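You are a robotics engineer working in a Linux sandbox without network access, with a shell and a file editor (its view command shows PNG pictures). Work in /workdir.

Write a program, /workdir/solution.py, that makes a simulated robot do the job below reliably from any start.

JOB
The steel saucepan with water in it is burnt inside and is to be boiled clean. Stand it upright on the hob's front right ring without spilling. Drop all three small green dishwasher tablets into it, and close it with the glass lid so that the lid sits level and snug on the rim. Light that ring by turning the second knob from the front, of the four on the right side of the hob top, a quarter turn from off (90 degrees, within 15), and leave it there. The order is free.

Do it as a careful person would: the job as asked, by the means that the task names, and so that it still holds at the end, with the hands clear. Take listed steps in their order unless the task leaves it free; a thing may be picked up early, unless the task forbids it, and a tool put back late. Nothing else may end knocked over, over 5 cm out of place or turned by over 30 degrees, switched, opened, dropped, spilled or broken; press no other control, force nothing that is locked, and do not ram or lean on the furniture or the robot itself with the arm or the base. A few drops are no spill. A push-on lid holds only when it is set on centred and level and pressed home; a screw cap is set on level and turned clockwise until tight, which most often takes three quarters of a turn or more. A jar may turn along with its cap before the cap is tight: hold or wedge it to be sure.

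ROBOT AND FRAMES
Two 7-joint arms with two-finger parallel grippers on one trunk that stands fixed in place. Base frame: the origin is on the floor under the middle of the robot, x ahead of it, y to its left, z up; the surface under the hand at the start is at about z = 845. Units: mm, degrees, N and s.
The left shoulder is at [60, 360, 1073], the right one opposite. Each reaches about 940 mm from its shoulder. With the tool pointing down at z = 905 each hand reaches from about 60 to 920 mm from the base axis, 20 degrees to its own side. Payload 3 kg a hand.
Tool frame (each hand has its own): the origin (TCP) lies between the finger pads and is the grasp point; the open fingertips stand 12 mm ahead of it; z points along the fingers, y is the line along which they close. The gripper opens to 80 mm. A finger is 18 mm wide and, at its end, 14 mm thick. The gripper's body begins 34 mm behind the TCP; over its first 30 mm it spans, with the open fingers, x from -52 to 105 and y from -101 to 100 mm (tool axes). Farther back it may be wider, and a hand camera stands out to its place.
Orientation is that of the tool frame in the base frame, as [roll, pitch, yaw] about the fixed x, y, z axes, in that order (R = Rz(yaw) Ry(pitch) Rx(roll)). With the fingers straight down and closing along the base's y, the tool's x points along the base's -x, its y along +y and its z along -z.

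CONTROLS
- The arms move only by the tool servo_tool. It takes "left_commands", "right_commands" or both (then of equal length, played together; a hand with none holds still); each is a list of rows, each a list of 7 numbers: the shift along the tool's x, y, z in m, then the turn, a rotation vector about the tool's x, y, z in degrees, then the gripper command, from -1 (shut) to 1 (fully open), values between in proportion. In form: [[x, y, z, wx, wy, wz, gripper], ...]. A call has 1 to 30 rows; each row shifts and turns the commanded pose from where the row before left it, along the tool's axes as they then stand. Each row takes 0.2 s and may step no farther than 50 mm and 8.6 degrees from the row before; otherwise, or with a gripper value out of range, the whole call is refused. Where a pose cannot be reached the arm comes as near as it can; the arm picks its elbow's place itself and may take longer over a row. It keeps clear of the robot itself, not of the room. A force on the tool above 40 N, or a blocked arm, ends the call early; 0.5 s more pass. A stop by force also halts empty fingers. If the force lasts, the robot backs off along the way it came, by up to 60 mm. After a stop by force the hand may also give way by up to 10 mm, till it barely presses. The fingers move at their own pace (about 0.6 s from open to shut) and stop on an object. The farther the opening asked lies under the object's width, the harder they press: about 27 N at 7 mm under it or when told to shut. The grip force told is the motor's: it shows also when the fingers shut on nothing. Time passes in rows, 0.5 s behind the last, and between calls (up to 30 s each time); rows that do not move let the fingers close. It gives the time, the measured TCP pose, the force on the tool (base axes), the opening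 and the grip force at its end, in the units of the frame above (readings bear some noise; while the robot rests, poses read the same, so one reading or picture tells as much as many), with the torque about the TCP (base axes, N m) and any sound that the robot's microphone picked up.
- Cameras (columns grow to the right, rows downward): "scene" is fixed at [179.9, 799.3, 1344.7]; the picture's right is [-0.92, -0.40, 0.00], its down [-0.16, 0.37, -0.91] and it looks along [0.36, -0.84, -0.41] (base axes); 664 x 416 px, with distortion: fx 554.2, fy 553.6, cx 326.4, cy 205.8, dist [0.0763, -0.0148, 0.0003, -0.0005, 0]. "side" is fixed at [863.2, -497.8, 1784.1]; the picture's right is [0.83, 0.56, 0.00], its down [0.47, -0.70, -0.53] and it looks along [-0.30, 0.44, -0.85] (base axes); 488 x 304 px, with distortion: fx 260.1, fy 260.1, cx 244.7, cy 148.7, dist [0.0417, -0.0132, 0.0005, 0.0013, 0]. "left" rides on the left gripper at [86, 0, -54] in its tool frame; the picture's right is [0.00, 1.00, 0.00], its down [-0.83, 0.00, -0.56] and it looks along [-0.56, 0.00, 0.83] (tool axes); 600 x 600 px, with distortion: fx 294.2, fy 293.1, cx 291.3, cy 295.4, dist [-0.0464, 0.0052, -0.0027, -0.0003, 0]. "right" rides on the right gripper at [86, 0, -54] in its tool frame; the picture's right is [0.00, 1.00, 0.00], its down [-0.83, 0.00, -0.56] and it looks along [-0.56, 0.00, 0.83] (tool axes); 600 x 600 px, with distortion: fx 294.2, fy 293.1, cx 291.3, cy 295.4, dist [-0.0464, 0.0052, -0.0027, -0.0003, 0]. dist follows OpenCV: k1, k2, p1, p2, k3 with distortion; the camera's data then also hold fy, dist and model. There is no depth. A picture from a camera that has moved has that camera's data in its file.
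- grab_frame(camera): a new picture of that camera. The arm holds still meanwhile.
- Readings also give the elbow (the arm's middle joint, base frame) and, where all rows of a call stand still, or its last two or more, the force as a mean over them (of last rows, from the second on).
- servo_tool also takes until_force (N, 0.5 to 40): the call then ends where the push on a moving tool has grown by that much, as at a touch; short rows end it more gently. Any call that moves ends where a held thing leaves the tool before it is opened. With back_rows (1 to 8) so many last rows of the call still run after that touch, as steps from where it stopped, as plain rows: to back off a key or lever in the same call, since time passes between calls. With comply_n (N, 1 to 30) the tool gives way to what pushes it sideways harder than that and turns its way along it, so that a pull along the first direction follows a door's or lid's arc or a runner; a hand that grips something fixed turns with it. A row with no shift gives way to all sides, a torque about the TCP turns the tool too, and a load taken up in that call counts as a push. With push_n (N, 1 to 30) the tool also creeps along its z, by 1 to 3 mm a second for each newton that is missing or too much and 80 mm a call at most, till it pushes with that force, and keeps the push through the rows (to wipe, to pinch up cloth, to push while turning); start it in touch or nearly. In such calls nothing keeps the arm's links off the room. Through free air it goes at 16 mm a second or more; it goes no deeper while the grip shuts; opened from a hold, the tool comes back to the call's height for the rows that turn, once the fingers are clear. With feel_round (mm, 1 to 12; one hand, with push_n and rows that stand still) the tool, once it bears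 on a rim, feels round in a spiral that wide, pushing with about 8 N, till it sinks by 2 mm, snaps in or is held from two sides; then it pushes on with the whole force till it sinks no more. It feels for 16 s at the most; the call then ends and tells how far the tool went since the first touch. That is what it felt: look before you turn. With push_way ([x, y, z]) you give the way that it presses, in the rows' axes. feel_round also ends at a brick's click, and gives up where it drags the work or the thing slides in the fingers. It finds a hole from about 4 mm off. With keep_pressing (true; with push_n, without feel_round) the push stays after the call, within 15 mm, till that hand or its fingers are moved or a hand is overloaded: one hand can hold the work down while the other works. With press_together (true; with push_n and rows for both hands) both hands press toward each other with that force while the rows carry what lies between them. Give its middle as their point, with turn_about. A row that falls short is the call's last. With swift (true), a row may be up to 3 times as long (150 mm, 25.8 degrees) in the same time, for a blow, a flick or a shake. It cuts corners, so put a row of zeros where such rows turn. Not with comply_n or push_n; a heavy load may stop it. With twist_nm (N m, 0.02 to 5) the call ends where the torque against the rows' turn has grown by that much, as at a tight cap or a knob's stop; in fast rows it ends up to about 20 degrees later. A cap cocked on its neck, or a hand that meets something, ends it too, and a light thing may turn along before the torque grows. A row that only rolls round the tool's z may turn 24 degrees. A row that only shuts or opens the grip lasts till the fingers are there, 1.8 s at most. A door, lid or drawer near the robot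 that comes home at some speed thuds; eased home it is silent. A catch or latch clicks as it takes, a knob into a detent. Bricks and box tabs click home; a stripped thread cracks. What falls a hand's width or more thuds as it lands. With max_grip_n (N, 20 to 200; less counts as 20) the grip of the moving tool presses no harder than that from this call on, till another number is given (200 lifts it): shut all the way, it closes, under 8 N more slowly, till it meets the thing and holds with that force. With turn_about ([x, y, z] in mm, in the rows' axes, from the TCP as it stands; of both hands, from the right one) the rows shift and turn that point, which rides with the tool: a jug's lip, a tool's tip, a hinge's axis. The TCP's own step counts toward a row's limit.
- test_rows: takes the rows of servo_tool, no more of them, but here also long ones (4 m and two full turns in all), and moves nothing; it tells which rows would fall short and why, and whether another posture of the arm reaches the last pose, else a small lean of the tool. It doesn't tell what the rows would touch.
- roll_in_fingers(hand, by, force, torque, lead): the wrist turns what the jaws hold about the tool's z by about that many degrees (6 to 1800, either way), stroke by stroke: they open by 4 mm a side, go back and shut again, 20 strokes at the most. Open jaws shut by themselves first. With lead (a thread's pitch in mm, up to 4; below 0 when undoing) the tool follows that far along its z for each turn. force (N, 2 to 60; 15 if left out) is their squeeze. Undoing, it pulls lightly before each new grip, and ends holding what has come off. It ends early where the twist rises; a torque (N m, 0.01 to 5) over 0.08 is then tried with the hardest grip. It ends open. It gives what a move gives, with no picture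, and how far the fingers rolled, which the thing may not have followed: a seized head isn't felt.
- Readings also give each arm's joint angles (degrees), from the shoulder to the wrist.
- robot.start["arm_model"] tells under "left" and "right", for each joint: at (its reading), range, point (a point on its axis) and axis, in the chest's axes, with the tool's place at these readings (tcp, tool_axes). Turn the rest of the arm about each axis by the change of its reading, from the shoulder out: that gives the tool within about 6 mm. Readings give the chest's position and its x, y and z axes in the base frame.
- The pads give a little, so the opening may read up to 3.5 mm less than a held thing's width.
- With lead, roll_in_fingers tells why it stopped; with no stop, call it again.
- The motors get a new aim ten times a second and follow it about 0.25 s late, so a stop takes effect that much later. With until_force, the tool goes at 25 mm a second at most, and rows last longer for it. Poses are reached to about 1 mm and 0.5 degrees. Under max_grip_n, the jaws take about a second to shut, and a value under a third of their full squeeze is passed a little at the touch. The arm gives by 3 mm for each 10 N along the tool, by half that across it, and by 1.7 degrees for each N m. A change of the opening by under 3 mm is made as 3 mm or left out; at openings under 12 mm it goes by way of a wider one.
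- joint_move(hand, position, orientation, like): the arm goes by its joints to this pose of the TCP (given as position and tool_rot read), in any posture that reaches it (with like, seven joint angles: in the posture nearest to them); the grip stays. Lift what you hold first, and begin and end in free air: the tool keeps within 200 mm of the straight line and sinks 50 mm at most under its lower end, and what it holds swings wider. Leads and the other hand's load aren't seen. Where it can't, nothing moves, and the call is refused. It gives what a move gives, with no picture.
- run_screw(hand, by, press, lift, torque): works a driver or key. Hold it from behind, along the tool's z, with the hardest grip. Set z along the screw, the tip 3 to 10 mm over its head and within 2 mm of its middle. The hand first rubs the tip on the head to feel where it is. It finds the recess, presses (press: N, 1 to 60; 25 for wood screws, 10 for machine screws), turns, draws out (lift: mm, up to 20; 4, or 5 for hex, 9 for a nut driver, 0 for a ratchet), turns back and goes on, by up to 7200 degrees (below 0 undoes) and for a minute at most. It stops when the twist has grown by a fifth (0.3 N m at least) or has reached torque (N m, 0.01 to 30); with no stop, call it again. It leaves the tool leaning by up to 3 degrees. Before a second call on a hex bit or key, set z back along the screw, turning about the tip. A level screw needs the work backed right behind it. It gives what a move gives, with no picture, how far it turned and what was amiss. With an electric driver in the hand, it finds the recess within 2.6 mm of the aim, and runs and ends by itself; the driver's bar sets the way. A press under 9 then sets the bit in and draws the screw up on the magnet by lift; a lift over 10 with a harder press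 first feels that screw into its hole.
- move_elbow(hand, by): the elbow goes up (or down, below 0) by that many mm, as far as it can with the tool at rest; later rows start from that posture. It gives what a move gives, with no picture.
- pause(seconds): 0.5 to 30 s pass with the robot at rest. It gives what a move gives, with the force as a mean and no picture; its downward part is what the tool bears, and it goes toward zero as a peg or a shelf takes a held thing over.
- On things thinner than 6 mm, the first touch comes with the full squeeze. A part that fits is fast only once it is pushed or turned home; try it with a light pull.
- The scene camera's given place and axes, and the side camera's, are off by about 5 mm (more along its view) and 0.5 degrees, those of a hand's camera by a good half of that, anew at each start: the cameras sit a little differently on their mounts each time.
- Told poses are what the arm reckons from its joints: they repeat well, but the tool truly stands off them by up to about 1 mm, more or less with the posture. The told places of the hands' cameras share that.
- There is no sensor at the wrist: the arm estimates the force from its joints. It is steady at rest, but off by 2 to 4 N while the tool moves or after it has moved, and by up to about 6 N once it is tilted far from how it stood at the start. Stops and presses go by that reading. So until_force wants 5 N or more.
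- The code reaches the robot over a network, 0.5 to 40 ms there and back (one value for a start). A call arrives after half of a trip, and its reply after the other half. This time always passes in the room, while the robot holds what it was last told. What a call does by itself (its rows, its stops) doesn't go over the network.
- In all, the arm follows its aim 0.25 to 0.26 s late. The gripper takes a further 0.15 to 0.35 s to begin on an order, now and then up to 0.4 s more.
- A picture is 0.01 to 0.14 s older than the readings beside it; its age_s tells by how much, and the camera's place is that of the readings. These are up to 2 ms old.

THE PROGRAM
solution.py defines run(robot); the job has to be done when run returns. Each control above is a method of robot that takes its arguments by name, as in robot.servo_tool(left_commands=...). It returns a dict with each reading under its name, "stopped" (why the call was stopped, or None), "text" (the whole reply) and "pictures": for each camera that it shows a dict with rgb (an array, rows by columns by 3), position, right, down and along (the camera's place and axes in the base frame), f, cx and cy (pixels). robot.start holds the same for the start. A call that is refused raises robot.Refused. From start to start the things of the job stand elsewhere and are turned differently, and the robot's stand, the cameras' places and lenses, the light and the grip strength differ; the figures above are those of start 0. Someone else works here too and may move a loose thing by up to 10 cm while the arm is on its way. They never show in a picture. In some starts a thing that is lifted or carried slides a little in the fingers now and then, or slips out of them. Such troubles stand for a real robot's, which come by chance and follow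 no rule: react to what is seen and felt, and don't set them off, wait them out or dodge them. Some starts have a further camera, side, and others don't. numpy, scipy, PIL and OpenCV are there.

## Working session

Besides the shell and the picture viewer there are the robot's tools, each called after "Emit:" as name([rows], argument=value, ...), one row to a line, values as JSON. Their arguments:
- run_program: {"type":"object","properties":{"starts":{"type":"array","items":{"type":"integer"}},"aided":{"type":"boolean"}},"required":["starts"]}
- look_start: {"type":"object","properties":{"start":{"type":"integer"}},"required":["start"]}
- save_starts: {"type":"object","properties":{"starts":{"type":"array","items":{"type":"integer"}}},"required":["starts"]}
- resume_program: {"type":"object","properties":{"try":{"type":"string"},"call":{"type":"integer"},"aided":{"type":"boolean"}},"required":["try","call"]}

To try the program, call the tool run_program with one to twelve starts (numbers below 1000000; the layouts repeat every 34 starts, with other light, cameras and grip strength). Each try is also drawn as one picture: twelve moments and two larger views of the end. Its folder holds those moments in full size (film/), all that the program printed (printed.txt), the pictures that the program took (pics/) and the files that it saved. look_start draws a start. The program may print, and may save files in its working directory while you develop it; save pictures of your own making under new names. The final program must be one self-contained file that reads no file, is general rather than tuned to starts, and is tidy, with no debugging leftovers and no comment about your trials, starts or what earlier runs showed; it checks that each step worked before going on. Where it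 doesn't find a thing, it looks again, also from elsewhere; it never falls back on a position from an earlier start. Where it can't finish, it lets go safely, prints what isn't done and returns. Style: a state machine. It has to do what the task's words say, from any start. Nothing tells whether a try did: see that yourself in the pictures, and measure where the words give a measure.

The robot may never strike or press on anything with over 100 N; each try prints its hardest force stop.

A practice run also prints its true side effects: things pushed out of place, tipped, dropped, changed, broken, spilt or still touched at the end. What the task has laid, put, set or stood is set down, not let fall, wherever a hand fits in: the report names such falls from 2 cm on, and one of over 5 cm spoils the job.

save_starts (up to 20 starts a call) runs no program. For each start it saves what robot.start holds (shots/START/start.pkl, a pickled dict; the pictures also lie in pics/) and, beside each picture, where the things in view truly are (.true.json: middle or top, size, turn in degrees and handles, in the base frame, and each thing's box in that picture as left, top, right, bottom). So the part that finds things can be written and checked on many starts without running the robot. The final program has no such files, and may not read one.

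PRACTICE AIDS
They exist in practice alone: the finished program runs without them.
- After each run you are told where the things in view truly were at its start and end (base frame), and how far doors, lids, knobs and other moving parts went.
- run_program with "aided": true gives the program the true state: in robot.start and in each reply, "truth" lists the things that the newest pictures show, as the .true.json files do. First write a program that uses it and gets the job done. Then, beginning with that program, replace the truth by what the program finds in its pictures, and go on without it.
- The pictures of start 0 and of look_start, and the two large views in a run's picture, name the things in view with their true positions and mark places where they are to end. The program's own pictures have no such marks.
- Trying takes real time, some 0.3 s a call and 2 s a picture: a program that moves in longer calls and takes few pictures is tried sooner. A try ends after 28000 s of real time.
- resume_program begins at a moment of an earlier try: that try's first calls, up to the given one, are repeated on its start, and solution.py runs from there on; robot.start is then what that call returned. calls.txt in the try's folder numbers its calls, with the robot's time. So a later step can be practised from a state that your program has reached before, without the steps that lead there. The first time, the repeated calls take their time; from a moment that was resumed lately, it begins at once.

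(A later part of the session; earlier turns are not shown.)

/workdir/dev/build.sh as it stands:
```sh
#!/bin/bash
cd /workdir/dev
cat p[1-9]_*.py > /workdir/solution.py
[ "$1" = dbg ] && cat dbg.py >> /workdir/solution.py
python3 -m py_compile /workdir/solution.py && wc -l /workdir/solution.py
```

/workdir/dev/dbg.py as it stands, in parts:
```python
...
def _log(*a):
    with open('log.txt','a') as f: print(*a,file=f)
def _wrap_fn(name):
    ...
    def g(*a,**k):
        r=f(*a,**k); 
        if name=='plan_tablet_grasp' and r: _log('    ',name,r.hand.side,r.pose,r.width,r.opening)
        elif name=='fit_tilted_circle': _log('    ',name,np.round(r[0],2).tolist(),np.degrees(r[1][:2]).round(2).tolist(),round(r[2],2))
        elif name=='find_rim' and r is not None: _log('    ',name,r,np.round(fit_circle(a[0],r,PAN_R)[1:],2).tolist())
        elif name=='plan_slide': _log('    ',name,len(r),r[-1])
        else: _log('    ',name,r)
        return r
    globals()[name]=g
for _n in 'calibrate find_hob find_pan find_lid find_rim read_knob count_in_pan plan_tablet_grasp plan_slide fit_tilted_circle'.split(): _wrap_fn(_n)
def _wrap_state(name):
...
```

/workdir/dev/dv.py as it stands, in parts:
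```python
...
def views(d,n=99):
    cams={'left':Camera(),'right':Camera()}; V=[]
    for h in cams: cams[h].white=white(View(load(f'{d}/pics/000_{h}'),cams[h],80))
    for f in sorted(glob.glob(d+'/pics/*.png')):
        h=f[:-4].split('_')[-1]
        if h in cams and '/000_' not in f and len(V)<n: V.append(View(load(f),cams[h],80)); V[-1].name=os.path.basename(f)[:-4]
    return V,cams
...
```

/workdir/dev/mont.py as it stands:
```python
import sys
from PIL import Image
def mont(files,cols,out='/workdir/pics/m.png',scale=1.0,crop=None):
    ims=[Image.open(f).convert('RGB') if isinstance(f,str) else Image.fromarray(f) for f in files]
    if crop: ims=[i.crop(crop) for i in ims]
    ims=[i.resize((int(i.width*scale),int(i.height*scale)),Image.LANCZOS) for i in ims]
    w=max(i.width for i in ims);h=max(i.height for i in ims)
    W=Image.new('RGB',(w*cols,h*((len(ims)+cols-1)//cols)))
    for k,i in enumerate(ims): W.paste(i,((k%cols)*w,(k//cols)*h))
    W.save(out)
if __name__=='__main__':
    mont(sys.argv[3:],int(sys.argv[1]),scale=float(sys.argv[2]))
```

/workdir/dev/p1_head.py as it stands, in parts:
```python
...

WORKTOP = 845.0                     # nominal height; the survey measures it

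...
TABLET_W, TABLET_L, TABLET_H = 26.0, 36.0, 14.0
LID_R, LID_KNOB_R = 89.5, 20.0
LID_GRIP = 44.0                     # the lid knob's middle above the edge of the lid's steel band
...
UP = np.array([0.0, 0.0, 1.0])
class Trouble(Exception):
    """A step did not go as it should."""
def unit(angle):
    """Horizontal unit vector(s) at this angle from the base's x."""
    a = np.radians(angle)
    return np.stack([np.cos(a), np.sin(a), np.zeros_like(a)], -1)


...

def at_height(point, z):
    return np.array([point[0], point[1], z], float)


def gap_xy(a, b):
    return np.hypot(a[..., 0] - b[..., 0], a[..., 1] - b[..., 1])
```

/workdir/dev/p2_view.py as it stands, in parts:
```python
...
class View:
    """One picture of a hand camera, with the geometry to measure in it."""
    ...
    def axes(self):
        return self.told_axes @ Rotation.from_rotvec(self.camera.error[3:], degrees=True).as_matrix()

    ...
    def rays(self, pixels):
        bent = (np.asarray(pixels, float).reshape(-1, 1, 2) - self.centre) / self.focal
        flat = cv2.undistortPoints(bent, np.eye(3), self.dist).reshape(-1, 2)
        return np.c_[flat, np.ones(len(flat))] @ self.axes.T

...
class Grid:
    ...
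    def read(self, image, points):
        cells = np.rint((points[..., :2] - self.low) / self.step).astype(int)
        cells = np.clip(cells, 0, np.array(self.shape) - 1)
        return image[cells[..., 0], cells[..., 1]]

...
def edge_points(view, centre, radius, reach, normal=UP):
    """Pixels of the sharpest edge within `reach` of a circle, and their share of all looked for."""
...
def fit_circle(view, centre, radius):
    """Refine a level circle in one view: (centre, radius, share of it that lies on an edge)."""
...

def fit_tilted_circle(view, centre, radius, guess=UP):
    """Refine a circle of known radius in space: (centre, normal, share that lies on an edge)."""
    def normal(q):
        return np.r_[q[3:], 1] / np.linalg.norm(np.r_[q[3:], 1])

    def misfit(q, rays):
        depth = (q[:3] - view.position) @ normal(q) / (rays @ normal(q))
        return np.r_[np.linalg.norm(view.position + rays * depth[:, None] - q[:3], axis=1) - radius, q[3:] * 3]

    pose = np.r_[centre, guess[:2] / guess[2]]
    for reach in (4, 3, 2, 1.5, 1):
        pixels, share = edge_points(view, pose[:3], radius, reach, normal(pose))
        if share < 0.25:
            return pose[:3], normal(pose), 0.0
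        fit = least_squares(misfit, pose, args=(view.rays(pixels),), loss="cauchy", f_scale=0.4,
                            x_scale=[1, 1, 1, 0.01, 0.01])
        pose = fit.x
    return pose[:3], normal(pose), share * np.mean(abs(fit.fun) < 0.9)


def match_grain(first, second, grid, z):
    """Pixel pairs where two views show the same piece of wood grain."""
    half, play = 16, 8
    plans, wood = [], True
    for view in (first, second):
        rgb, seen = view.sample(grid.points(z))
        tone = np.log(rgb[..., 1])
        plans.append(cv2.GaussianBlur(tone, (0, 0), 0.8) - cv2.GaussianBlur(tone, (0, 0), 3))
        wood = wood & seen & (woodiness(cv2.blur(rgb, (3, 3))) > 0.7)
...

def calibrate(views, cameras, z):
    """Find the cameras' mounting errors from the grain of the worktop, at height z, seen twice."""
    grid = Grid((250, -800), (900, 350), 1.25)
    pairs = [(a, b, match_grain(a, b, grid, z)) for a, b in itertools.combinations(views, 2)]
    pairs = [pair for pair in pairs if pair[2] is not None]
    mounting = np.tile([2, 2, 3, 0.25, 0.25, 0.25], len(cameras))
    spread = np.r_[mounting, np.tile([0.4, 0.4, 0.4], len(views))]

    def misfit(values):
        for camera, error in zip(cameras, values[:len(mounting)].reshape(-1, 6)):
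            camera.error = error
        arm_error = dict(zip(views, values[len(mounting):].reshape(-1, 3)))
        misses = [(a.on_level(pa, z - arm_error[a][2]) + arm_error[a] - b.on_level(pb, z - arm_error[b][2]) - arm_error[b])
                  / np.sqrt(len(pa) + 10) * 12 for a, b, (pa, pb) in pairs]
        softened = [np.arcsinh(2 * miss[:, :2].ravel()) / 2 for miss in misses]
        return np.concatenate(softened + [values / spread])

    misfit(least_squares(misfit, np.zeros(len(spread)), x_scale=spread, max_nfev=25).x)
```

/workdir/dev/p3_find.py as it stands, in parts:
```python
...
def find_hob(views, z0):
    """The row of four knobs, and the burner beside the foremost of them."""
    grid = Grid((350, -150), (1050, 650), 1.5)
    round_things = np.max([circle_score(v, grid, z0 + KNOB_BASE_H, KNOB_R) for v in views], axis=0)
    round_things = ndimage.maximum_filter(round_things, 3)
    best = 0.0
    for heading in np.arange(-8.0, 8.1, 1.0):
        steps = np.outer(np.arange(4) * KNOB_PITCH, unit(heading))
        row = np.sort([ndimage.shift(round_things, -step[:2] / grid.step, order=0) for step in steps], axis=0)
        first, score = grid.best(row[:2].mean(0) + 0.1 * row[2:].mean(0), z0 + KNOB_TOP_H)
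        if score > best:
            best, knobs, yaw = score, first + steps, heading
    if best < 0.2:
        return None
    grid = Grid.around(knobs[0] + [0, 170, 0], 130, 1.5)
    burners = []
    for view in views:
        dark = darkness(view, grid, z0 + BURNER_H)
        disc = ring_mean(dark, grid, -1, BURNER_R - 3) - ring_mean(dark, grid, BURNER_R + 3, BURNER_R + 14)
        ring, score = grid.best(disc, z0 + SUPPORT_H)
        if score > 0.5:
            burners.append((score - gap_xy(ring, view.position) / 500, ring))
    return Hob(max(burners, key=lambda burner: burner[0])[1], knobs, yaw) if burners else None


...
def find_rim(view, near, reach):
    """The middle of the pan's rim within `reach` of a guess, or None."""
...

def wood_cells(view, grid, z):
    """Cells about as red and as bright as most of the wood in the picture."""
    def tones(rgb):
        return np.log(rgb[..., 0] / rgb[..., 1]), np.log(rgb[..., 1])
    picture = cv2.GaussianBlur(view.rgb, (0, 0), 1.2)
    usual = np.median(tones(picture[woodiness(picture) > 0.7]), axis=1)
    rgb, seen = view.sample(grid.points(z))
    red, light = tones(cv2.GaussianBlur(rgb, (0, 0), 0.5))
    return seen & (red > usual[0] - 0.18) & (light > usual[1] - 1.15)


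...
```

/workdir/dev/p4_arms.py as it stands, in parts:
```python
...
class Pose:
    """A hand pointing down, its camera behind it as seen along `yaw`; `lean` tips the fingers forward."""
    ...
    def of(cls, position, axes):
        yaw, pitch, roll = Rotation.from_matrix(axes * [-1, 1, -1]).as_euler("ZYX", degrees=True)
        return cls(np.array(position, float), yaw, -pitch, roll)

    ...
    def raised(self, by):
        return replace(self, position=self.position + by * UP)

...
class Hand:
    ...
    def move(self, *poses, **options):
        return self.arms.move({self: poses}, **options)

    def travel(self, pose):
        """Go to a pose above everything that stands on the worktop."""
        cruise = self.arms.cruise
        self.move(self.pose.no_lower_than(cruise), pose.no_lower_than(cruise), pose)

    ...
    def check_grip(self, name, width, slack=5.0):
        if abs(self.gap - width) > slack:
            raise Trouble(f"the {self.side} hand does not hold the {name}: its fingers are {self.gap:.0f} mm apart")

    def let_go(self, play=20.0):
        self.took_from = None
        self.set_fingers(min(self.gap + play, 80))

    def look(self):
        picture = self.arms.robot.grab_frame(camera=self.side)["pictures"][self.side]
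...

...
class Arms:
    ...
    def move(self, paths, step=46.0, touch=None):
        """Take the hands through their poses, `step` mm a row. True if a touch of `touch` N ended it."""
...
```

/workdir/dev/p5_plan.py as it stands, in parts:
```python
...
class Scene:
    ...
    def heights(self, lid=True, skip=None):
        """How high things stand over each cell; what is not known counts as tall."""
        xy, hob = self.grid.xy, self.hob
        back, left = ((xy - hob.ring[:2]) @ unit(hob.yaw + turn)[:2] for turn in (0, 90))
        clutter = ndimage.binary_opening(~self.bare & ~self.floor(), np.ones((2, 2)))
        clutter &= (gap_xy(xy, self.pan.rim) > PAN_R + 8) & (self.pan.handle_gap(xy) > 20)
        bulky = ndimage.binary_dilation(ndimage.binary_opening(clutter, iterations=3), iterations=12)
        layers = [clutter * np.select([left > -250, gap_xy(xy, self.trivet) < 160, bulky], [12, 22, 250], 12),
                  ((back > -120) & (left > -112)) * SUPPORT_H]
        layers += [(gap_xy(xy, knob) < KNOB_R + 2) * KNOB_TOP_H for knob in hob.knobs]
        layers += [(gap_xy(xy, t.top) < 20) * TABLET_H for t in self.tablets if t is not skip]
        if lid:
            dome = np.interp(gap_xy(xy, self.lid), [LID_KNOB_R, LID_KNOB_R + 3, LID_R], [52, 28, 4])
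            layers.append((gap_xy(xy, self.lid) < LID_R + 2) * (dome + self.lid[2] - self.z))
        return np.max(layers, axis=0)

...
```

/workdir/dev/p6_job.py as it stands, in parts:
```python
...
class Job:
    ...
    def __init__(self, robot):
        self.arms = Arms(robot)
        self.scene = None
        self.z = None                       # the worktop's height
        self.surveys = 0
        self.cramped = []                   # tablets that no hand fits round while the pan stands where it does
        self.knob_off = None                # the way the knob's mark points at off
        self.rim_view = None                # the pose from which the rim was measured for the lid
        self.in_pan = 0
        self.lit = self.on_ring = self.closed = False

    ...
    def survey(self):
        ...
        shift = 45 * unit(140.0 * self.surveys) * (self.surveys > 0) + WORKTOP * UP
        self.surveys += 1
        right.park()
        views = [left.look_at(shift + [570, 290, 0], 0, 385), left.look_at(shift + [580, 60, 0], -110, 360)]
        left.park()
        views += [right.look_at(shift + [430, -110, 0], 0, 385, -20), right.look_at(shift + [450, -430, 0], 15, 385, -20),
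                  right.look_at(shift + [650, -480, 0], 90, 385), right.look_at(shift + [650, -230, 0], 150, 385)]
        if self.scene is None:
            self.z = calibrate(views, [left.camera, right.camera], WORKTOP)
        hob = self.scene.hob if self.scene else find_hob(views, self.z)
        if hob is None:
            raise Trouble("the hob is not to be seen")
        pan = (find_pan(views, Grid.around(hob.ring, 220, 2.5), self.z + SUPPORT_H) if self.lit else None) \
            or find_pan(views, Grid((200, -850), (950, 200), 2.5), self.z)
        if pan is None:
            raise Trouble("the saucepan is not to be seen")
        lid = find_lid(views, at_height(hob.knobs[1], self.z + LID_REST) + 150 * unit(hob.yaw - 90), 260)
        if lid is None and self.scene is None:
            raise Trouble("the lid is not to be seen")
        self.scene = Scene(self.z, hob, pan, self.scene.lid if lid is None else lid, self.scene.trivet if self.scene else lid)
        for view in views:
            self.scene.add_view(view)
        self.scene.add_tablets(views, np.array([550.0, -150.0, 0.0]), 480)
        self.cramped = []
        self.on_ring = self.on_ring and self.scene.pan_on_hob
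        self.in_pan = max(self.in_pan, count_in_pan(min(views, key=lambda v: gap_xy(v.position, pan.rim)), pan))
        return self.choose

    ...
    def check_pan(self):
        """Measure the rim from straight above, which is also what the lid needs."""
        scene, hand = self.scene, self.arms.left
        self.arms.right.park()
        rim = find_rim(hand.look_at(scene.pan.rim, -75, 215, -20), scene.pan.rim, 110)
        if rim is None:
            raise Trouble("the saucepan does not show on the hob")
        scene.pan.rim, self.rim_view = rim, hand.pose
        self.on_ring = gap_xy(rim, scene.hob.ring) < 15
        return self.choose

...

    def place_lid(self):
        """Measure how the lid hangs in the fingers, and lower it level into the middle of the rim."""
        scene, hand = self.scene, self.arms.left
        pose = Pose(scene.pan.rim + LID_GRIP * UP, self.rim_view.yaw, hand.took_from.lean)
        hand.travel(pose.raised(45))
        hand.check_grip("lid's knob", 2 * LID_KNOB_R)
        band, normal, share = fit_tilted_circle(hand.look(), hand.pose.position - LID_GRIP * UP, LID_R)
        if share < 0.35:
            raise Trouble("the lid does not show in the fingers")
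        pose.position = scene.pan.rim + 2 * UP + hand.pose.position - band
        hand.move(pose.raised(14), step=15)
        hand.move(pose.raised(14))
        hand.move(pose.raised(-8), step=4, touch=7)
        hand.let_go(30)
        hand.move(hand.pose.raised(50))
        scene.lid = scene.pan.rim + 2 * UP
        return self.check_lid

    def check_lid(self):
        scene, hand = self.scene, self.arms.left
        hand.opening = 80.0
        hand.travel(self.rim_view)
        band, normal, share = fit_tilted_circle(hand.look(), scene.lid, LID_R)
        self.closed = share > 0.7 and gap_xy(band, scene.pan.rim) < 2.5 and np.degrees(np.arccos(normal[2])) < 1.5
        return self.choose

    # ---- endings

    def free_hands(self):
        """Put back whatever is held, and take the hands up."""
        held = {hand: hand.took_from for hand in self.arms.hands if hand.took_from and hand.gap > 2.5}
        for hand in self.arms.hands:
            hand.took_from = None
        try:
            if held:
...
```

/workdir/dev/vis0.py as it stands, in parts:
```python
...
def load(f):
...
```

```bash
cd /workdir/dev && python3 - <<'E'
p='p2_view.py'; s=open(p).read()
a=s.index('def fit_tilted_circle'); b=s.index('def match_grain')
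s=s[:a]+'''def fit_band(view, centre, guess, radii):
    """Refine flat circles of known radii round one middle in space: (middle, normal, share that lies on edges)."""
    def normal(q):
        return np.r_[q[3:], 1] / np.linalg.norm(np.r_[q[3:], 1])

    def misfit(q, rays, radius):
        depth = (q[:3] - view.position) @ normal(q) / (rays @ normal(q))
        return np.linalg.norm(view.position + rays * depth[:, None] - q[:3], axis=1) - radius

    pose = np.r_[centre, guess[:2] / guess[2]]
    for reach in (4, 3, 2, 1.5, 1):
        pixels, shares = zip(*(edge_points(view, pose[:3], radius, reach, normal(pose)) for radius in radii))
        if min(shares) < 0.2:
            return pose[:3], normal(pose), 0.0
        edges = view.rays(np.vstack(pixels)), np.repeat(radii, [len(found) for found in pixels])
        fit = least_squares(misfit, pose, args=edges, loss="cauchy", f_scale=0.4, x_scale=[1, 1, 1, 0.01, 0.01])
        pose = fit.x
    return pose[:3], normal(pose), np.mean(shares) * np.mean(abs(fit.fun) < 0.9)


'''+s[b:]
open(p,'w').write(s)
E
cat > t.py <<'E'
from dv import *
np.set_printoptions(precision=1)
_,cams=views('/workdir/runs/010_start0',0)
cam=cams['left']; cam.error=np.array([2.27,-0.26,-3.67,-0.06,-0.06,0.1])
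def V(n,gap): return View(load(f'/workdir/runs/013_start0/pics/{n:03d}_left.png'),cam,gap)
def tipped(way, angle): return np.cos(np.radians(angle))*UP+np.sin(np.radians(angle))*unit(way)
D={130:(637.5,295.5,0),139:(639,295,0),148:(638,296,0),156:(638,296,0),165:(633,293,3),169:(635,296,3),174:(637,299,3),178:(639,301,3),190:(645,306,0),194:(648,313,0),198:(644,318,0)}
R=(78.3,89.5)
for n,(x,y,t) in D.items():
    v=V(n,70); t0=time.time()
    fits=[fit_band(v,np.array([x+1,y+1,991.+(2 if a else 0)]),tipped(w,a),R) for w,a in [(0.,0)]+[(w,3.) for w in np.arange(0,360,60.)]]
    b=max(fits,key=lambda f:f[2])
    print(n,t,b[0],np.degrees(b[1][:2]),[(round(float(np.degrees(np.arccos(f[1][2]))),1),round(float(f[2]),2)) for f in fits],round(time.time()-t0,2))
    i=fit_circle(v,np.array([x,y,991.]),78.3);o=fit_circle(v,np.array([x,y,991.]),89.5); print('      level',round(i[1],1),round(i[2],2),round(o[1],1),round(o[2],2),i[0]-o[0])
for n in (126,135,143,152,161,185):
    v=V(n,0); tcp=v.told_position-Pose(0,-75).axes@[86,0,-54]
    fits=[fit_band(v,tcp-44*tipped(w,a),tipped(w,a),R) for w,a in [(0.,0)]+[(w,3.) for w in np.arange(0,360,60.)]]
    b=max(fits,key=lambda f:f[2])
    print(n,b[0],b[0]-tcp,np.degrees(b[1][:2]),[(round(float(np.degrees(np.arccos(f[1][2]))),1),round(float(f[2]),2)) for f in fits])
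E
python3 t.py
```

```text
130 0 [637.9 296.7 990.9] [-0.   0.4] [(0.4, 0.68), (0.4, 0.68), (2.6, 0.57), (2.6, 0.57), (2.6, 0.56), (0.8, 0.68), (1.7, 0.65)] 0.68
      level 78.4 0.7 89.7 0.66 [-0.1  0.7  0. ]
139 0 [639.2 296.7 991.2] [-0.6  1.9] [(0.6, 0.64), (0.7, 0.65), (3.2, 0.59), (3.3, 0.6), (1.9, 0.66), (0.7, 0.65), (0.7, 0.65)] 0.74
      level 78.2 0.66 89.4 0.62 [-0.2  0.5  0. ]
148 0 [638.7 297.4 990.8] [-0.1  0.5] [(0.5, 0.68), (0.5, 0.68), (3.2, 0.6), (3.2, 0.6), (3.3, 0.6), (0.5, 0.68), (0.5, 0.69)] 0.68
      level 78.3 0.73 89.2 0.62 [-0.1  0.1  0. ]
156 0 [638.2 297.2 990.8] [-0.   0.3] [(0.3, 0.67), (0.4, 0.67), (2.7, 0.65), (2.8, 0.61), (2.6, 0.64), (0.3, 0.67), (0.4, 0.67)] 0.67
      level 78.3 0.72 89.6 0.63 [-0.2  0.7  0. ]
165 3 [632.8 293.  993.9] [3.1 0.5] [(0.9, 0.56), (3.1, 0.65), (3.7, 0.64), (2.9, 0.54), (2.0, 0.54), (0.8, 0.55), (0.9, 0.57)] 0.78
      level 77.6 0.65 90.9 0.53 [0.6 2.8 0. ]
169 3 [634.8 296.8 994.5] [2.1 2.6] [(0.8, 0.52), (3.2, 0.64), (3.3, 0.67), (4.1, 0.59), (7.2, 0.45), (1.5, 0.54), (0.8, 0.57)] 0.81
      level 77.4 0.62 90.4 0.5 [-0.7  2.2  0. ]
174 3 [636.3 299.3 994.6] [2.5 1.8] [(1.1, 0.59), (3.1, 0.65), (3.0, 0.64), (2.8, 0.57), (9.8, 0.5), (7.9, 0.47), (1.2, 0.59)] 0.74
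      level 78.2 0.6 89.5 0.57 [0.6 0.5 0. ]
178 3 [638.4 302.3 994.3] [2.2 2.3] [(2.4, 0.5), (3.1, 0.62), (3.1, 0.63), (3.5, 0.59), (8.7, 0.44), (7.2, 0.43), (0.1, 0.56)] 0.75
      level 77.4 0.61 90.0 0.52 [-0.  2.  0.]
190 0 [646.2 306.7 990.7] [0.1 0.3] [(0.3, 0.7), (0.3, 0.71), (3.2, 0.61), (3.1, 0.62), (1.6, 0.65), (0.3, 0.7), (0.3, 0.71)] 0.72
      level 78.2 0.76 89.2 0.62 [-0.2  0.2  0. ]
194 0 [648.3 313.8 991. ] [-0.9  0.6] [(0.9, 0.66), (1.0, 0.67), (1.0, 0.67), (3.3, 0.6), (3.3, 0.61), (1.1, 0.67), (1.1, 0.67)] 0.72
      level 78.4 0.67 89.5 0.6 [-0.1  0.   0. ]
198 0 [643.7 318.4 990.8] [-0.5 -0.2] [(0.5, 0.68), (0.5, 0.68), (0.5, 0.67), (2.5, 0.58), (3.8, 0.53), (3.4, 0.6), (1.3, 0.64)] 0.76
      level 78.3 0.73 89.4 0.67 [-0.3 -0.4  0. ]
126 [ 640.6  297.  1033.7] [  0.1   0.1 -43.3] [-0. -0.] [(0.0, 0.57), (3.6, 0.5), (3.6, 0.5), (0.0, 0.58), (3.7, 0.48), (0.1, 0.57), (0.1, 0.57)]
135 [ 638.1  296.7 1036.3] [  0.4  -1.  -43.3] [-0.1 -0. ] [(0.1, 0.56), (3.8, 0.52), (1.6, 0.47), (0.1, 0.56), (3.8, 0.5), (3.9, 0.5), (0.1, 0.56)]
143 [ 639.2  296.8 1035.3] [  0.3  -1.  -44. ] [-0.  -0.1] [(0.1, 0.55), (3.6, 0.5), (0.1, 0.55), (0.1, 0.55), (3.8, 0.5), (0.1, 0.55), (0.1, 0.55)]
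152 [ 639.4  296.8 1035.1] [  0.2  -1.5 -43.4] [ 0.2 -0.1] [(0.2, 0.55), (3.8, 0.5), (0.1, 0.55), (0.2, 0.55), (3.8, 0.49), (3.8, 0.49), (0.2, 0.55)]
161 [ 638.2  297.2 1034.8] [  0.5  -1.6 -43.8] [-0.   0.1] [(0.1, 0.56), (3.4, 0.47), (0.2, 0.56), (0.1, 0.56), (3.8, 0.48), (3.7, 0.49), (0.1, 0.56)]
185 [ 637.2  304.1 1038.2] [ -2.6  -0.8 -44.3] [3.3 1. ] [(2.9, 0.4), (3.4, 0.58), (3.4, 0.58), (3.0, 0.4), (8.0, 0.34), (5.2, 0.35), (1.0, 0.49)]
```

```bash
cd /workdir/dev && python3 - <<'E'
def sub(p,a,b):
    s=open(p).read(); assert s.count(a)==1,(p,a,s.count(a)); open(p,'w').write(s.replace(a,b))
def cut(p,a,b,new):
    s=open(p).read(); i=s.index(a); j=s.index(b,i); open(p,'w').write(s[:i]+new+s[j:])
sub('p1_head.py','WORKTOP = 845.0                     # nominal height; the survey measures it','WORKTOP = 845.0')
cut('p1_head.py','LID_R, LID_KNOB_R','BURNER_R','''LID_R, GLASS_R, LID_KNOB_R = 89.5, 78.3, 20.0
LID_GRIP = 43.0                     # the lid knob's middle above the lid's steel band
LID_REST = 32.0                     # that band while the lid lies on its trivet
LID_SEAT = 5.0                      # that band above the rim while the lid is on
''')
sub('p1_head.py','''def at_height(''','''def tilt(normal):
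    return np.degrees(np.arctan2(np.hypot(normal[0], normal[1]), normal[2]))


def at_height(''')
sub('p2_view.py','''def fit_band(view, centre, guess, radii):
    """Refine flat circles of known radii round one middle in space: (middle, normal, share that lies on edges)."""
''','''def fit_band(view, centre, guess, radii):
    """Refine flat circles of known radii round one centre in space: (centre, normal, share on edges)."""
''')
sub('p3_find.py','''def wood_cells(''','''def find_band(view, knob):
    """The lid's steel band under a knob at about this place: (middle, normal), or None."""
    fits = []
    for guesses in (((1, 0, 0), (3, 3, 0), (0, 0, 0.05)), ((0, 8, 0.05), (0, 2, 0.14), (0, 2, 0.25))):
        for (aside, lower, slope), way in itertools.product(guesses, unit(np.arange(0.0, 360.0, 60.0))):
            normal = (UP + slope * way) / np.hypot(1, slope)
            fits.append(fit_band(view, knob + aside * way - lower * UP - LID_GRIP * normal, normal, (GLASS_R, LID_R)))
        band, normal, share = max(fits, key=lambda fit: fit[2] + 0.035 * (tilt(fit[1]) < 1.5))
        if share > 0.45:
            break
    return (band, normal) if share > 0.3 else None


def wood_cells(''')
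sub('p5_plan.py','[52, 28, 4]','[48, 24, 0]')
sub('p6_job.py','''        self.z = None                       # the worktop's height
''','''        self.z = WORKTOP
''')
sub('p6_job.py','self.z = calibrate(views','calibrate(views')
sub('p6_job.py','''        self.rim_view = None                # the pose from which the rim was measured for the lid
''','''        self.lid_tries = 0
''')
sub('p6_job.py','''        self.on_ring = self.on_ring and self.scene.pan_on_hob
''','''        self.on_ring = False
''')
sub('p6_job.py','''v.position, pan.rim)), pan))
        return self.choose''','''v.position, pan.rim)), pan))
        return self.check_pan if self.scene.pan_on_hob else self.choose''')
sub('p6_job.py','scene.pan.rim, self.rim_view = rim, hand.pose','scene.pan.rim = rim')
cut('p6_job.py','    def place_lid','    # ---- endings','''    def place_lid(self):
        """See how the lid hangs in the fingers and, through its glass, the rim; then lower it level into that."""
        scene, hand = self.scene, self.arms.left
        yaw = -75.0 + 40 * (self.lid_tries % 3)
        self.lid_tries += 1
        hand.travel(Pose(scene.pan.rim + 145 * UP - 45 * unit(yaw), yaw, hand.took_from.lean))
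        hand.check_grip("lid's knob", 2 * LID_KNOB_R)
        view = hand.look()
        held, rim = find_band(view, hand.pose.position), find_rim(view, scene.pan.rim, 20)
        if held is None or rim is None:
            raise Trouble("the lid or the rim under it does not show")
        band, normal = held
        scene.pan.rim = (rim + scene.pan.rim) / 2 if gap_xy(rim, scene.pan.rim) < 3 else rim
        level = Rotation.from_rotvec(np.cross(normal, UP)).as_matrix()
        pose = Pose.of(scene.pan.rim + LID_SEAT * UP + level @ (hand.pose.position - band), level @ hand.axes)
        hand.move(pose.raised(40), pose.raised(12), step=20)
        hand.check_grip("lid's knob", 2 * LID_KNOB_R)
        if not hand.move(pose.raised(-10), step=4, touch=7):
            raise Trouble("the lid does not come to bear on the rim")
        hand.let_go(30)
        scene.lid = scene.pan.rim + LID_SEAT * UP
        return self.check_lid

    def check_lid(self):
        """A lid that has not dropped into the rim lies aslant."""
        scene, hand = self.scene, self.arms.left
        found = find_band(hand.look(), hand.pose.position)
        if found is not None:
            scene.lid, normal = found
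            self.closed = tilt(normal) < 1.5 and abs(scene.lid[2] - scene.pan.rim[2] - LID_SEAT) < 4
        hand.move(hand.pose.raised(60))
        return self.choose

''')
sub('dbg.py',"elif name=='fit_tilted_circle': _log('    ',name,np.round(r[0],2).tolist(),np.degrees(r[1][:2]).round(2).tolist(),round(r[2],2))","elif name=='find_band' and r: _log('    ',name,r[0],'rel',r[0]-a[1],np.degrees(r[1][:2]),round(fit_band(a[0],*r,(GLASS_R,LID_R))[2],2))")
sub('dbg.py','plan_slide fit_tilted_circle','plan_slide find_band')
E
./build.sh dbg
```

```text
1263 /workdir/solution.py
```

Emit:
run_program(starts=[1,9,21,5])

```text
start 1: the program ran to its end; ended at 215 s after 106 calls; force stops 0; side effects: none; picture: runs/014_start1/film.png
truly, at the start (base frame, mm): saucepan middle [510.0, -313.0, 894.0], turned -176.0 degrees; front right ring top [593.0, 247.0, 893.0], turned -90.0 degrees; dishwasher tablet middle [449.0, -77.0, 852.0], turned -85.0 degrees; dishwasher tablet middle [504.0, -106.0, 852.0], turned -11.0 degrees; dishwasher tablet middle [456.0, -163.0, 852.0], turned 69.0 degrees; saucepan lid middle [650.0, -71.0, 894.0], turned -90.0 degrees; front right hob knob middle [674.0, 74.0, 864.0], turned to 0.0 degrees (shut 0.0, open 160.0); front left hob knob middle [593.0, 74.0, 864.0], turned to 0.0 degrees (shut 0.0, open 160.0); medium burner cap middle [593.0, 247.0, 878.0], turned -90.0 degrees; steel trivet middle [651.0, -71.0, 855.0], turned -90.0 degrees; back left hob knob middle [754.0, 74.0, 864.0], turned to 0.0 degrees (shut 0.0, open 160.0); pan support middle [712.0, 248.0, 871.0], turned -90.0 degrees
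truly, at the end (base frame, mm): saucepan middle [538.0, 180.0, 942.0], turned -126.0 degrees; front right ring top [593.0, 247.0, 893.0], turned -90.0 degrees; dishwasher tablet middle [558.0, 233.0, 905.0], turned -39.0 degrees; dishwasher tablet middle [625.0, 245.0, 905.0], turned 81.0 degrees; dishwasher tablet middle [577.0, 289.0, 905.0], turned -144.0 degrees; saucepan lid middle [587.0, 247.0, 1009.0], turned -90.0 degrees; front right hob knob middle [674.0, 74.0, 864.0], turned to 89.3 degrees (shut 0.0, open 160.0); large burner cap middle [591.0, 477.0, 878.0], turned -90.0 degrees; mug middle [640.0, -660.0, 892.0], turned -120.0 degrees; pan support middle [712.0, 475.0, 871.0], turned -90.0 degrees
truly, parts that move: front right hob knob turns from 0 (shut) to 160 (open) degrees: 0 at the start, 0 to 89.3 on the way, 89.3 at the end; front left hob knob turns from 0 (shut) to 160 (open) degrees: 0 at the start, 0 to 0 on the way, 0 at the end; back left hob knob turns from 0 (shut) to 160 (open) degrees: 0 at the start, 0 to 0 on the way, 0 at the end; back right hob knob turns from 0 (shut) to 160 (open) degrees: 0 at the start, 0 to 0 on the way, 0 at the end; ignition button slides from 0 (shut) to 3 (open) mm: -0 at the start, -0 to -0 on the way, -0 at the end
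The job is done.

start 9: the program ran to its end; ended at 219 s after 109 calls; force stops 0; side effects: none; picture: runs/014_start9/film.png
truly, at the start (base frame, mm): saucepan middle [531.0, -388.0, 894.0], turned -13.0 degrees; front right ring top [593.0, 297.0, 893.0], turned -90.0 degrees; dishwasher tablet middle [470.0, 52.0, 852.0], turned -157.0 degrees; dishwasher tablet middle [436.0, -88.0, 852.0], turned 15.0 degrees; dishwasher tablet middle [335.0, -171.0, 852.0], turned -6.0 degrees; saucepan lid middle [650.0, -21.0, 894.0], turned -90.0 degrees; front right hob knob middle [674.0, 124.0, 864.0], turned to 0.0 degrees (shut 0.0, open 160.0); front left hob knob middle [593.0, 124.0, 864.0], turned to 0.0 degrees (shut 0.0, open 160.0); medium burner cap middle [593.0, 297.0, 878.0], turned -90.0 degrees; steel trivet middle [651.0, -21.0, 855.0], turned -90.0 degrees; back left hob knob middle [754.0, 124.0, 864.0], turned to 0.0 degrees (shut 0.0, open 160.0); pan support middle [712.0, 298.0, 871.0], turned -90.0 degrees; mug middle [640.0, -610.0, 892.0], turned -120.0 degrees; back right hob knob middle [834.0, 124.0, 864.0], turned to 0.0 degrees (shut 0.0, open 160.0); small burner cap middle [834.0, 301.0, 878.0], turned -90.0 degrees; kettle lid middle [904.0, -234.0, 982.0], turned 110.0 degrees
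truly, at the end (base frame, mm): saucepan middle [545.0, 231.0, 942.0], turned -125.0 degrees; front right ring top [593.0, 297.0, 893.0], turned -90.0 degrees; dishwasher tablet middle [579.0, 269.0, 905.0], turned 130.0 degrees; dishwasher tablet middle [601.0, 351.0, 905.0], turned -164.0 degrees; saucepan lid middle [593.0, 298.0, 1009.0], turned -90.0 degrees; front right hob knob middle [674.0, 124.0, 864.0], turned to 89.0 degrees (shut 0.0, open 160.0); large burner cap middle [591.0, 527.0, 878.0], turned -90.0 degrees; mug middle [640.0, -610.0, 892.0], turned -120.0 degrees; pan support middle [712.0, 525.0, 871.0], turned -90.0 degrees; medium burner cap middle [593.0, 297.0, 878.0], turned -90.0 degrees; oven timer dial middle [419.0, 567.0, 756.0], turned to 0.0 degrees (shut 0.0, open 270.0); cereal bowl middle [650.0, -780.0, 879.0], turned -90.0 degrees; oven mode dial middle [419.0, 403.0, 756.0], turned to 0.0 degrees (shut 0.0, open 200.0)
truly, parts that move: front right hob knob turns from 0 (shut) to 160 (open) degrees: 0 at the start, 0 to 89 on the way, 89 at the end; front left hob knob turns from 0 (shut) to 160 (open) degrees: 0 at the start, 0 to 0 on the way, 0 at the end; back left hob knob turns from 0 (shut) to 160 (open) degrees: 0 at the start, 0 to 0 on the way, 0 at the end; back right hob knob turns from 0 (shut) to 160 (open) degrees: 0 at the start, 0 to 0 on the way, 0 at the end; hood visor slides from 0 (shut) to 140 (open) mm: 0 at the start, 0 to 0 on the way, 0 at the end; oven timer dial turns from 0 (shut) to 270 (open) degrees: 0 at the start, 0 to 0 on the way, 0 at the end; oven mode dial turns from 0 (shut) to 200 (open) degrees: 0 at the start, 0 to 0 on the way, 0 at the end; top drawer slides from 0 (shut) to 475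 (open) mm: 0 at the start, 0 to 0 on the way, 0 at the end
The job is done.

start 21: the program ran to its end; ended at 193 s after 95 calls; force stops 0; side effects: none; picture: runs/014_start21/film.png
truly, at the start (base frame, mm): saucepan middle [650.0, -333.0, 894.0], turned -90.0 degrees; front right ring top [643.0, 297.0, 893.0], turned -90.0 degrees; dishwasher tablet middle [477.0, 70.0, 852.0], turned 170.0 degrees; dishwasher tablet middle [431.0, -264.0, 852.0], turned -80.0 degrees; dishwasher tablet middle [471.0, -201.0, 852.0], turned -151.0 degrees; saucepan lid middle [700.0, -21.0, 894.0], turned -90.0 degrees; front right hob knob middle [724.0, 124.0, 864.0], turned to 0.0 degrees (shut 0.0, open 160.0); front left hob knob middle [643.0, 124.0, 864.0], turned to 0.0 degrees (shut 0.0, open 160.0); medium burner cap middle [643.0, 297.0, 878.0], turned -90.0 degrees; back left hob knob middle [804.0, 124.0, 864.0], turned to 0.0 degrees (shut 0.0, open 160.0); pan support middle [762.0, 298.0, 871.0], turned -90.0 degrees; steel trivet middle [701.0, -21.0, 855.0], turned -90.0 degrees; back right hob knob middle [884.0, 124.0, 864.0], turned to 0.0 degrees (shut 0.0, open 160.0); small burner cap middle [884.0, 301.0, 878.0], turned -90.0 degrees; tablet tub middle [865.0, -40.0, 855.0], turned -90.0 degrees; ignition button middle [950.0, 124.0, 859.0], slid to -0.0 (shut 0.0, open 3.0)
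truly, at the end (base frame, mm): saucepan middle [589.0, 228.0, 942.0], turned -126.0 degrees; front right ring top [643.0, 297.0, 893.0], turned -90.0 degrees; dishwasher tablet middle [621.0, 274.0, 905.0], turned 52.0 degrees; dishwasher tablet middle [673.0, 290.0, 905.0], turned -100.0 degrees; dishwasher tablet middle [610.0, 341.0, 905.0], turned -116.0 degrees; saucepan lid middle [639.0, 294.0, 1009.0], turned -90.0 degrees; front right hob knob middle [724.0, 124.0, 864.0], turned to 90.5 degrees (shut 0.0, open 160.0); large burner cap middle [641.0, 527.0, 878.0], turned -90.0 degrees; mug middle [690.0, -610.0, 892.0], turned -120.0 degrees; oven timer dial middle [469.0, 567.0, 756.0], turned to 0.0 degrees (shut 0.0, open 270.0); medium burner cap middle [643.0, 297.0, 878.0], turned -90.0 degrees; oven mode dial middle [469.0, 403.0, 756.0], turned to 0.0 degrees (shut 0.0, open 200.0); pan support middle [762.0, 525.0, 871.0], turned -90.0 degrees
truly, parts that move: front right hob knob turns from 0 (shut) to 160 (open) degrees: 0 at the start, 0 to 90.5 on the way, 90.5 at the end; front left hob knob turns from 0 (shut) to 160 (open) degrees: 0 at the start, 0 to 0 on the way, 0 at the end; back left hob knob turns from 0 (shut) to 160 (open) degrees: 0 at the start, 0 to 0 on the way, 0 at the end; back right hob knob turns from 0 (shut) to 160 (open) degrees: 0 at the start, 0 to 0 on the way, 0 at the end; ignition button slides from 0 (shut) to 3 (open) mm: -0 at the start, -0 to -0 on the way, -0 at the end; oven temperature dial turns from 0 (shut) to 260 (open) degrees: 0 at the start, 0 to 0 on the way, 0 at the end; oven timer dial turns from 0 (shut) to 270 (open) degrees: 0 at the start, 0 to 0 on the way, 0 at the end; oven mode dial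 turns from 0 (shut) to 200 (open) degrees: 0 at the start, 0 to 0 on the way, 0 at the end
The job is done.

start 5: the program ran to its end; ended at 200 s after 97 calls; force stops 1, the hardest at 40 N; side effects: none; picture: runs/014_start5/film.png
truly, at the start (base frame, mm): saucepan middle [581.0, -258.0, 894.0], turned -84.0 degrees; front right ring top [593.0, 347.0, 893.0], turned -90.0 degrees; dishwasher tablet middle [396.0, -94.0, 852.0], turned 75.0 degrees; dishwasher tablet middle [477.0, -33.0, 852.0], turned -168.0 degrees; dishwasher tablet middle [429.0, -243.0, 852.0], turned -11.0 degrees; saucepan lid middle [650.0, 29.0, 894.0], turned -90.0 degrees; front right hob knob middle [674.0, 174.0, 864.0], turned to 0.0 degrees (shut 0.0, open 160.0); medium burner cap middle [593.0, 347.0, 878.0], turned -90.0 degrees; front left hob knob middle [593.0, 174.0, 864.0], turned to 0.0 degrees (shut 0.0, open 160.0); pan support middle [712.0, 348.0, 871.0], turned -90.0 degrees; back left hob knob middle [754.0, 174.0, 864.0], turned to 0.0 degrees (shut 0.0, open 160.0); steel trivet middle [651.0, 29.0, 855.0], turned -90.0 degrees; mug middle [640.0, -560.0, 892.0], turned -120.0 degrees; small burner cap middle [834.0, 351.0, 878.0], turned -90.0 degrees; back right hob knob middle [834.0, 174.0, 864.0], turned to 0.0 degrees (shut 0.0, open 160.0); kettle lid middle [904.0, -184.0, 982.0], turned 110.0 degrees
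truly, at the end (base frame, mm): saucepan middle [544.0, 277.0, 942.0], turned -124.0 degrees; front right ring top [593.0, 347.0, 893.0], turned -90.0 degrees; dishwasher tablet middle [587.0, 305.0, 905.0], turned -42.0 degrees; dishwasher tablet middle [626.0, 343.0, 905.0], turned 78.0 degrees; dishwasher tablet middle [556.0, 387.0, 905.0], turned -18.0 degrees; saucepan lid middle [591.0, 346.0, 1009.0], turned -90.0 degrees; front right hob knob middle [674.0, 174.0, 864.0], turned to 89.8 degrees (shut 0.0, open 160.0); large burner cap middle [591.0, 577.0, 878.0], turned -90.0 degrees; mug middle [640.0, -560.0, 892.0], turned -120.0 degrees; medium burner cap middle [593.0, 347.0, 878.0], turned -90.0 degrees; cereal bowl middle [650.0, -730.0, 879.0], turned -90.0 degrees; pan support middle [712.0, 575.0, 871.0], turned -90.0 degrees; oven timer dial middle [419.0, 617.0, 756.0], turned to 0.0 degrees (shut 0.0, open 270.0); oven mode dial middle [419.0, 453.0, 756.0], turned to 0.0 degrees (shut 0.0, open 200.0); oven temperature dial middle [419.0, 386.0, 756.0], turned to 0.0 degrees (shut 0.0, open 260.0)
truly, parts that move: front right hob knob turns from 0 (shut) to 160 (open) degrees: 0 at the start, 0 to 89.8 on the way, 89.8 at the end; front left hob knob turns from 0 (shut) to 160 (open) degrees: 0 at the start, 0 to 0 on the way, 0 at the end; back left hob knob turns from 0 (shut) to 160 (open) degrees: 0 at the start, 0 to 0 on the way, 0 at the end; back right hob knob turns from 0 (shut) to 160 (open) degrees: 0 at the start, 0 to 0 on the way, 0 at the end; oven timer dial turns from 0 (shut) to 270 (open) degrees: 0 at the start, 0 to 0 on the way, 0 at the end; oven mode dial turns from 0 (shut) to 200 (open) degrees: 0 at the start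, 0 to 0 on the way, 0 at the end; oven temperature dial turns from 0 (shut) to 260 (open) degrees: 0 at the start, 0 to 0 on the way, 0 at the end; top drawer slides from 0 (shut) to 475 (open) mm: 0 at the start, 0 to 0 on the way, 0 at the end
The job is done.
```

```bash
cd /workdir; for s in 1 9 21 5; do echo "--- $s"; grep -E "find_hob|TROUBLE" runs/014_start$s/log.txt | cut -c1-90; sed -n '/== check_pan/,$p' runs/014_start$s/log.txt | grep -E "find_rim|find_band|stopped" | cut -c1-120; done; sed -n '/== carry_pan/,/== check_pan/p' runs/014_start5/log.txt | cut -c1-260; grep -n "40 N\|stopped" runs/014_start5/log.txt | cut -c1-200
```

```text
--- 1
     find_hob Hob(ring=array([587.5, 248.5, 893. ]), knobs=array([[588.5,  73.5, 878. ],
     find_rim [584.9 247.8 986. ] [88.34, 0.82]
     find_band [ 571.6  290.1 1086.8] rel [ -1.4   0.1 -43.9] [ 0.1 -0.2] 0.57
     find_rim [584.5 248.7 986. ] [88.44, 0.68]
  102 l n6 t208.5 [585.7, 248.2, 1033.9] [179.9, -0.1, 105.2] F [0.2, 1.1, -3.1] gap 39.9 ez 1388 stopped in row 6 (left
     find_band [584.7 247.8 990.1] rel [ -1.1  -0.4 -43.9] [ 0.3 -1.2] 0.7
--- 9
     find_hob Hob(ring=array([592., 298., 893.]), knobs=array([[591.5, 124.5, 878. ],
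     find_rim [594.2 298.8 986. ] [88.67, 0.82]
     find_band [ 583.6  342.3 1089.2] rel [  0.9   0.4 -42.8] [-0.1  0. ] 0.54
     find_rim [593.7 298.6 986. ] [89.23, 0.6]
  105 l n6 t212.2 [593.5, 298.2, 1034.8] [-180.0, -0.3, 105.0] F [-0.5, 1.1, -1.8] gap 40.3 ez 1388 stopped in row 5 (le
     find_band [594.4 298.1 991.9] rel [  0.8  -0.1 -42.9] [-0.1  0.3] 0.63
--- 21
     find_hob Hob(ring=array([640. , 296.5, 893. ]), knobs=array([[642.5, 126. , 878. ],
     find_rim [639.6 294.2 986. ] [88.59, 0.84]
     find_band [ 627.   337.  1088.5] rel [  0.9  -0.1 -43.7] [-0.1  0.2] 0.55
     find_rim [639.2 294.6 986. ] [88.81, 0.68]
  91 l n6 t186.2 [639.6, 294.5, 1035.2] [179.7, 0.0, 105.0] F [-2.3, -1.4, -0.8] gap 40.2 ez 1373 stopped in row 6 (left
     find_band [640.5 294.2 991.5] rel [  0.9  -0.3 -43.7] [-0.4  0.4] 0.65
--- 5
     find_hob Hob(ring=array([593.5, 346. , 893. ]), knobs=array([[593. , 172.5, 878. ],
     find_rim [592.3 346.  986. ] [89.2, 0.84]
     find_band [ 582.7  389.7 1089.3] rel [  1.1   0.8 -43.3] [-0.2 -0.2] 0.56
     find_rim [592.3 345.5 986. ] [89.22, 0.67]
  93 l n6 t192.8 [590.8, 345.7, 1035.5] [-179.4, -0.2, 105.0] F [0.7, 1.7, -2.8] gap 40.0 ez 1346 stopped in row 5 (left
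     find_band [592.4 346.4 992.2] rel [  1.6   0.7 -43.3] [-0.2 -0.2] 0.64
== carry_pan 127.9
  66 l n13 t131.9 [440.9, 548.8, 1174.4] [179.9, -0.4, -179.8] F [1.3, 0.8, -0.8] gap 79.9 ez 1392 
== look_at_pan 131.9
  67 r n13 t135.0 [579.8, -221.0, 1154.7] [179.6, -10.0, -85.0] F [-1.7, 0.4, 0.2] gap 79.9 ez 1392 
  68 pic right
     find_rim [ 576.  -173.8  938. ] [88.96, 0.8]
     Pan(rim=array([ 576. , -173.8,  938. ]), yaw=np.float64(-85.0))
  69 r n6 t137.2 [591.4, -363.0, 971.5] [179.8, 0.0, -85.0] F [-0.8, -0.1, -0.6] gap 56.0 ez 1381 
  70 r n5 t139.4 [592.3, -362.0, 929.0] [179.8, 0.0, -85.0] F [1.3, 0.4, 0.6] gap 56.0 ez 1372 
  71 l n16 t143.9 [568.0, -91.8, 966.6] [179.9, 19.7, -175.0] F [0.5, 0.8, -0.6] gap 40.0 ez 1288 
  72 l n5 t146.2 [568.8, -92.7, 921.7] [179.9, 19.7, -175.0] F [-1.2, 2.6, 0.3] gap 40.0 ez 1271 
  73 l n1 t147.3 [567.7, -93.8, 921.9] [-179.6, 19.8, -175.2] F [-3.5, 0.2, -0.5] gap 4.8 ez 1272 
  74 r n1 t149.2 [593.1, -362.4, 929.4] [179.8, 0.0, -84.9] F [2.9, -0.6, 0.0] gap 23.7 ez 1372 
  75 l n5 t150.7 [569.4, -93.1, 940.2] [-179.6, 19.6, -175.8] F [-2.1, 0.6, -4.7] gap 5.5 ez 1280 
  75 r n5 t150.7 [592.4, -362.7, 945.5] [179.9, 0.3, -85.3] F [2.4, 2.9, -5.7] gap 23.7 ez 1376 
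  76 l n30 t157.4 [617.7, 251.1, 1020.7] [-178.6, 19.4, 158.6] F [-3.5, -2.3, -5.1] gap 5.5 ez 1389 
  76 r n30 t157.4 [522.0, -1.5, 1031.2] [179.9, 0.0, -111.2] F [3.4, 3.0, -7.4] gap 23.8 ez 1373 
  77 l n14 t160.7 [638.2, 413.3, 993.7] [-178.7, 19.3, 145.6] F [-2.6, -0.3, -4.2] gap 5.3 ez 1374 
  77 r n14 t160.7 [489.9, 187.9, 1004.6] [179.9, -0.1, -124.1] F [4.4, 4.4, -5.0] gap 23.8 ez 1300 
  78 l n10 t163.0 [637.8, 413.0, 970.7] [-178.9, 19.3, 145.0] F [-2.5, 2.5, -1.3] gap 5.0 ez 1366 stopped in row 9 (right hand): the force on the tool changed by as much as was asked; the commanded pose now lies on the row's line, as far along as the tool got
  78 r n10 t163.0 [487.5, 189.1, 978.5] [179.8, 0.1, -124.1] F [2.2, 0.4, -4.9] gap 23.8 ez 1295 stopped in row 9 (right hand): the force on the tool changed by as much as was asked; the commanded pose now lies on the row's line, as far along as the tool got
  79 l n1 t164.1 [639.0, 413.4, 971.0] [-179.8, 19.8, 146.1] F [0.3, 2.3, -0.1] gap 39.1 ez 1367 
  80 r n1 t165.2 [486.8, 189.1, 979.2] [179.6, 0.1, -124.3] F [0.8, 0.1, -0.4] gap 55.7 ez 1295 
  81 l n3 t166.3 [639.7, 413.5, 1081.2] [-179.8, 19.8, 146.1] F [-0.4, 2.0, -0.4] gap 39.1 ez 1390 
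  81 r n3 t166.3 [486.6, 188.6, 1088.4] [179.6, 0.2, -124.3] F [0.1, -0.3, -1.3] gap 55.7 ez 1314 
== check_pan 166.3
93:  60 l n1 t119.5 [673.8, 173.6, 879.2] [-179.8, 0.0, 86.9] F [-0.1, 1.3, 0.0] gap 11.1 ez 1272 stopped in row 1 (left hand): the force on the tool passed its limit at 40 N (the readings are from af
119:  78 l n10 t163.0 [637.8, 413.0, 970.7] [-178.9, 19.3, 145.0] F [-2.5, 2.5, -1.3] gap 5.0 ez 1366 stopped in row 9 (right hand): the force on the tool changed by as much as was asked; the commande
120:  78 r n10 t163.0 [487.5, 189.1, 978.5] [179.8, 0.1, -124.1] F [2.2, 0.4, -4.9] gap 23.8 ez 1295 stopped in row 9 (right hand): the force on the tool changed by as much as was asked; the commanded
143:  93 l n6 t192.8 [590.8, 345.7, 1035.5] [-179.4, -0.2, 105.0] F [0.7, 1.7, -2.8] gap 40.0 ez 1346 stopped in row 5 (left hand): the force on the tool changed by as much as was asked; the commanded
```

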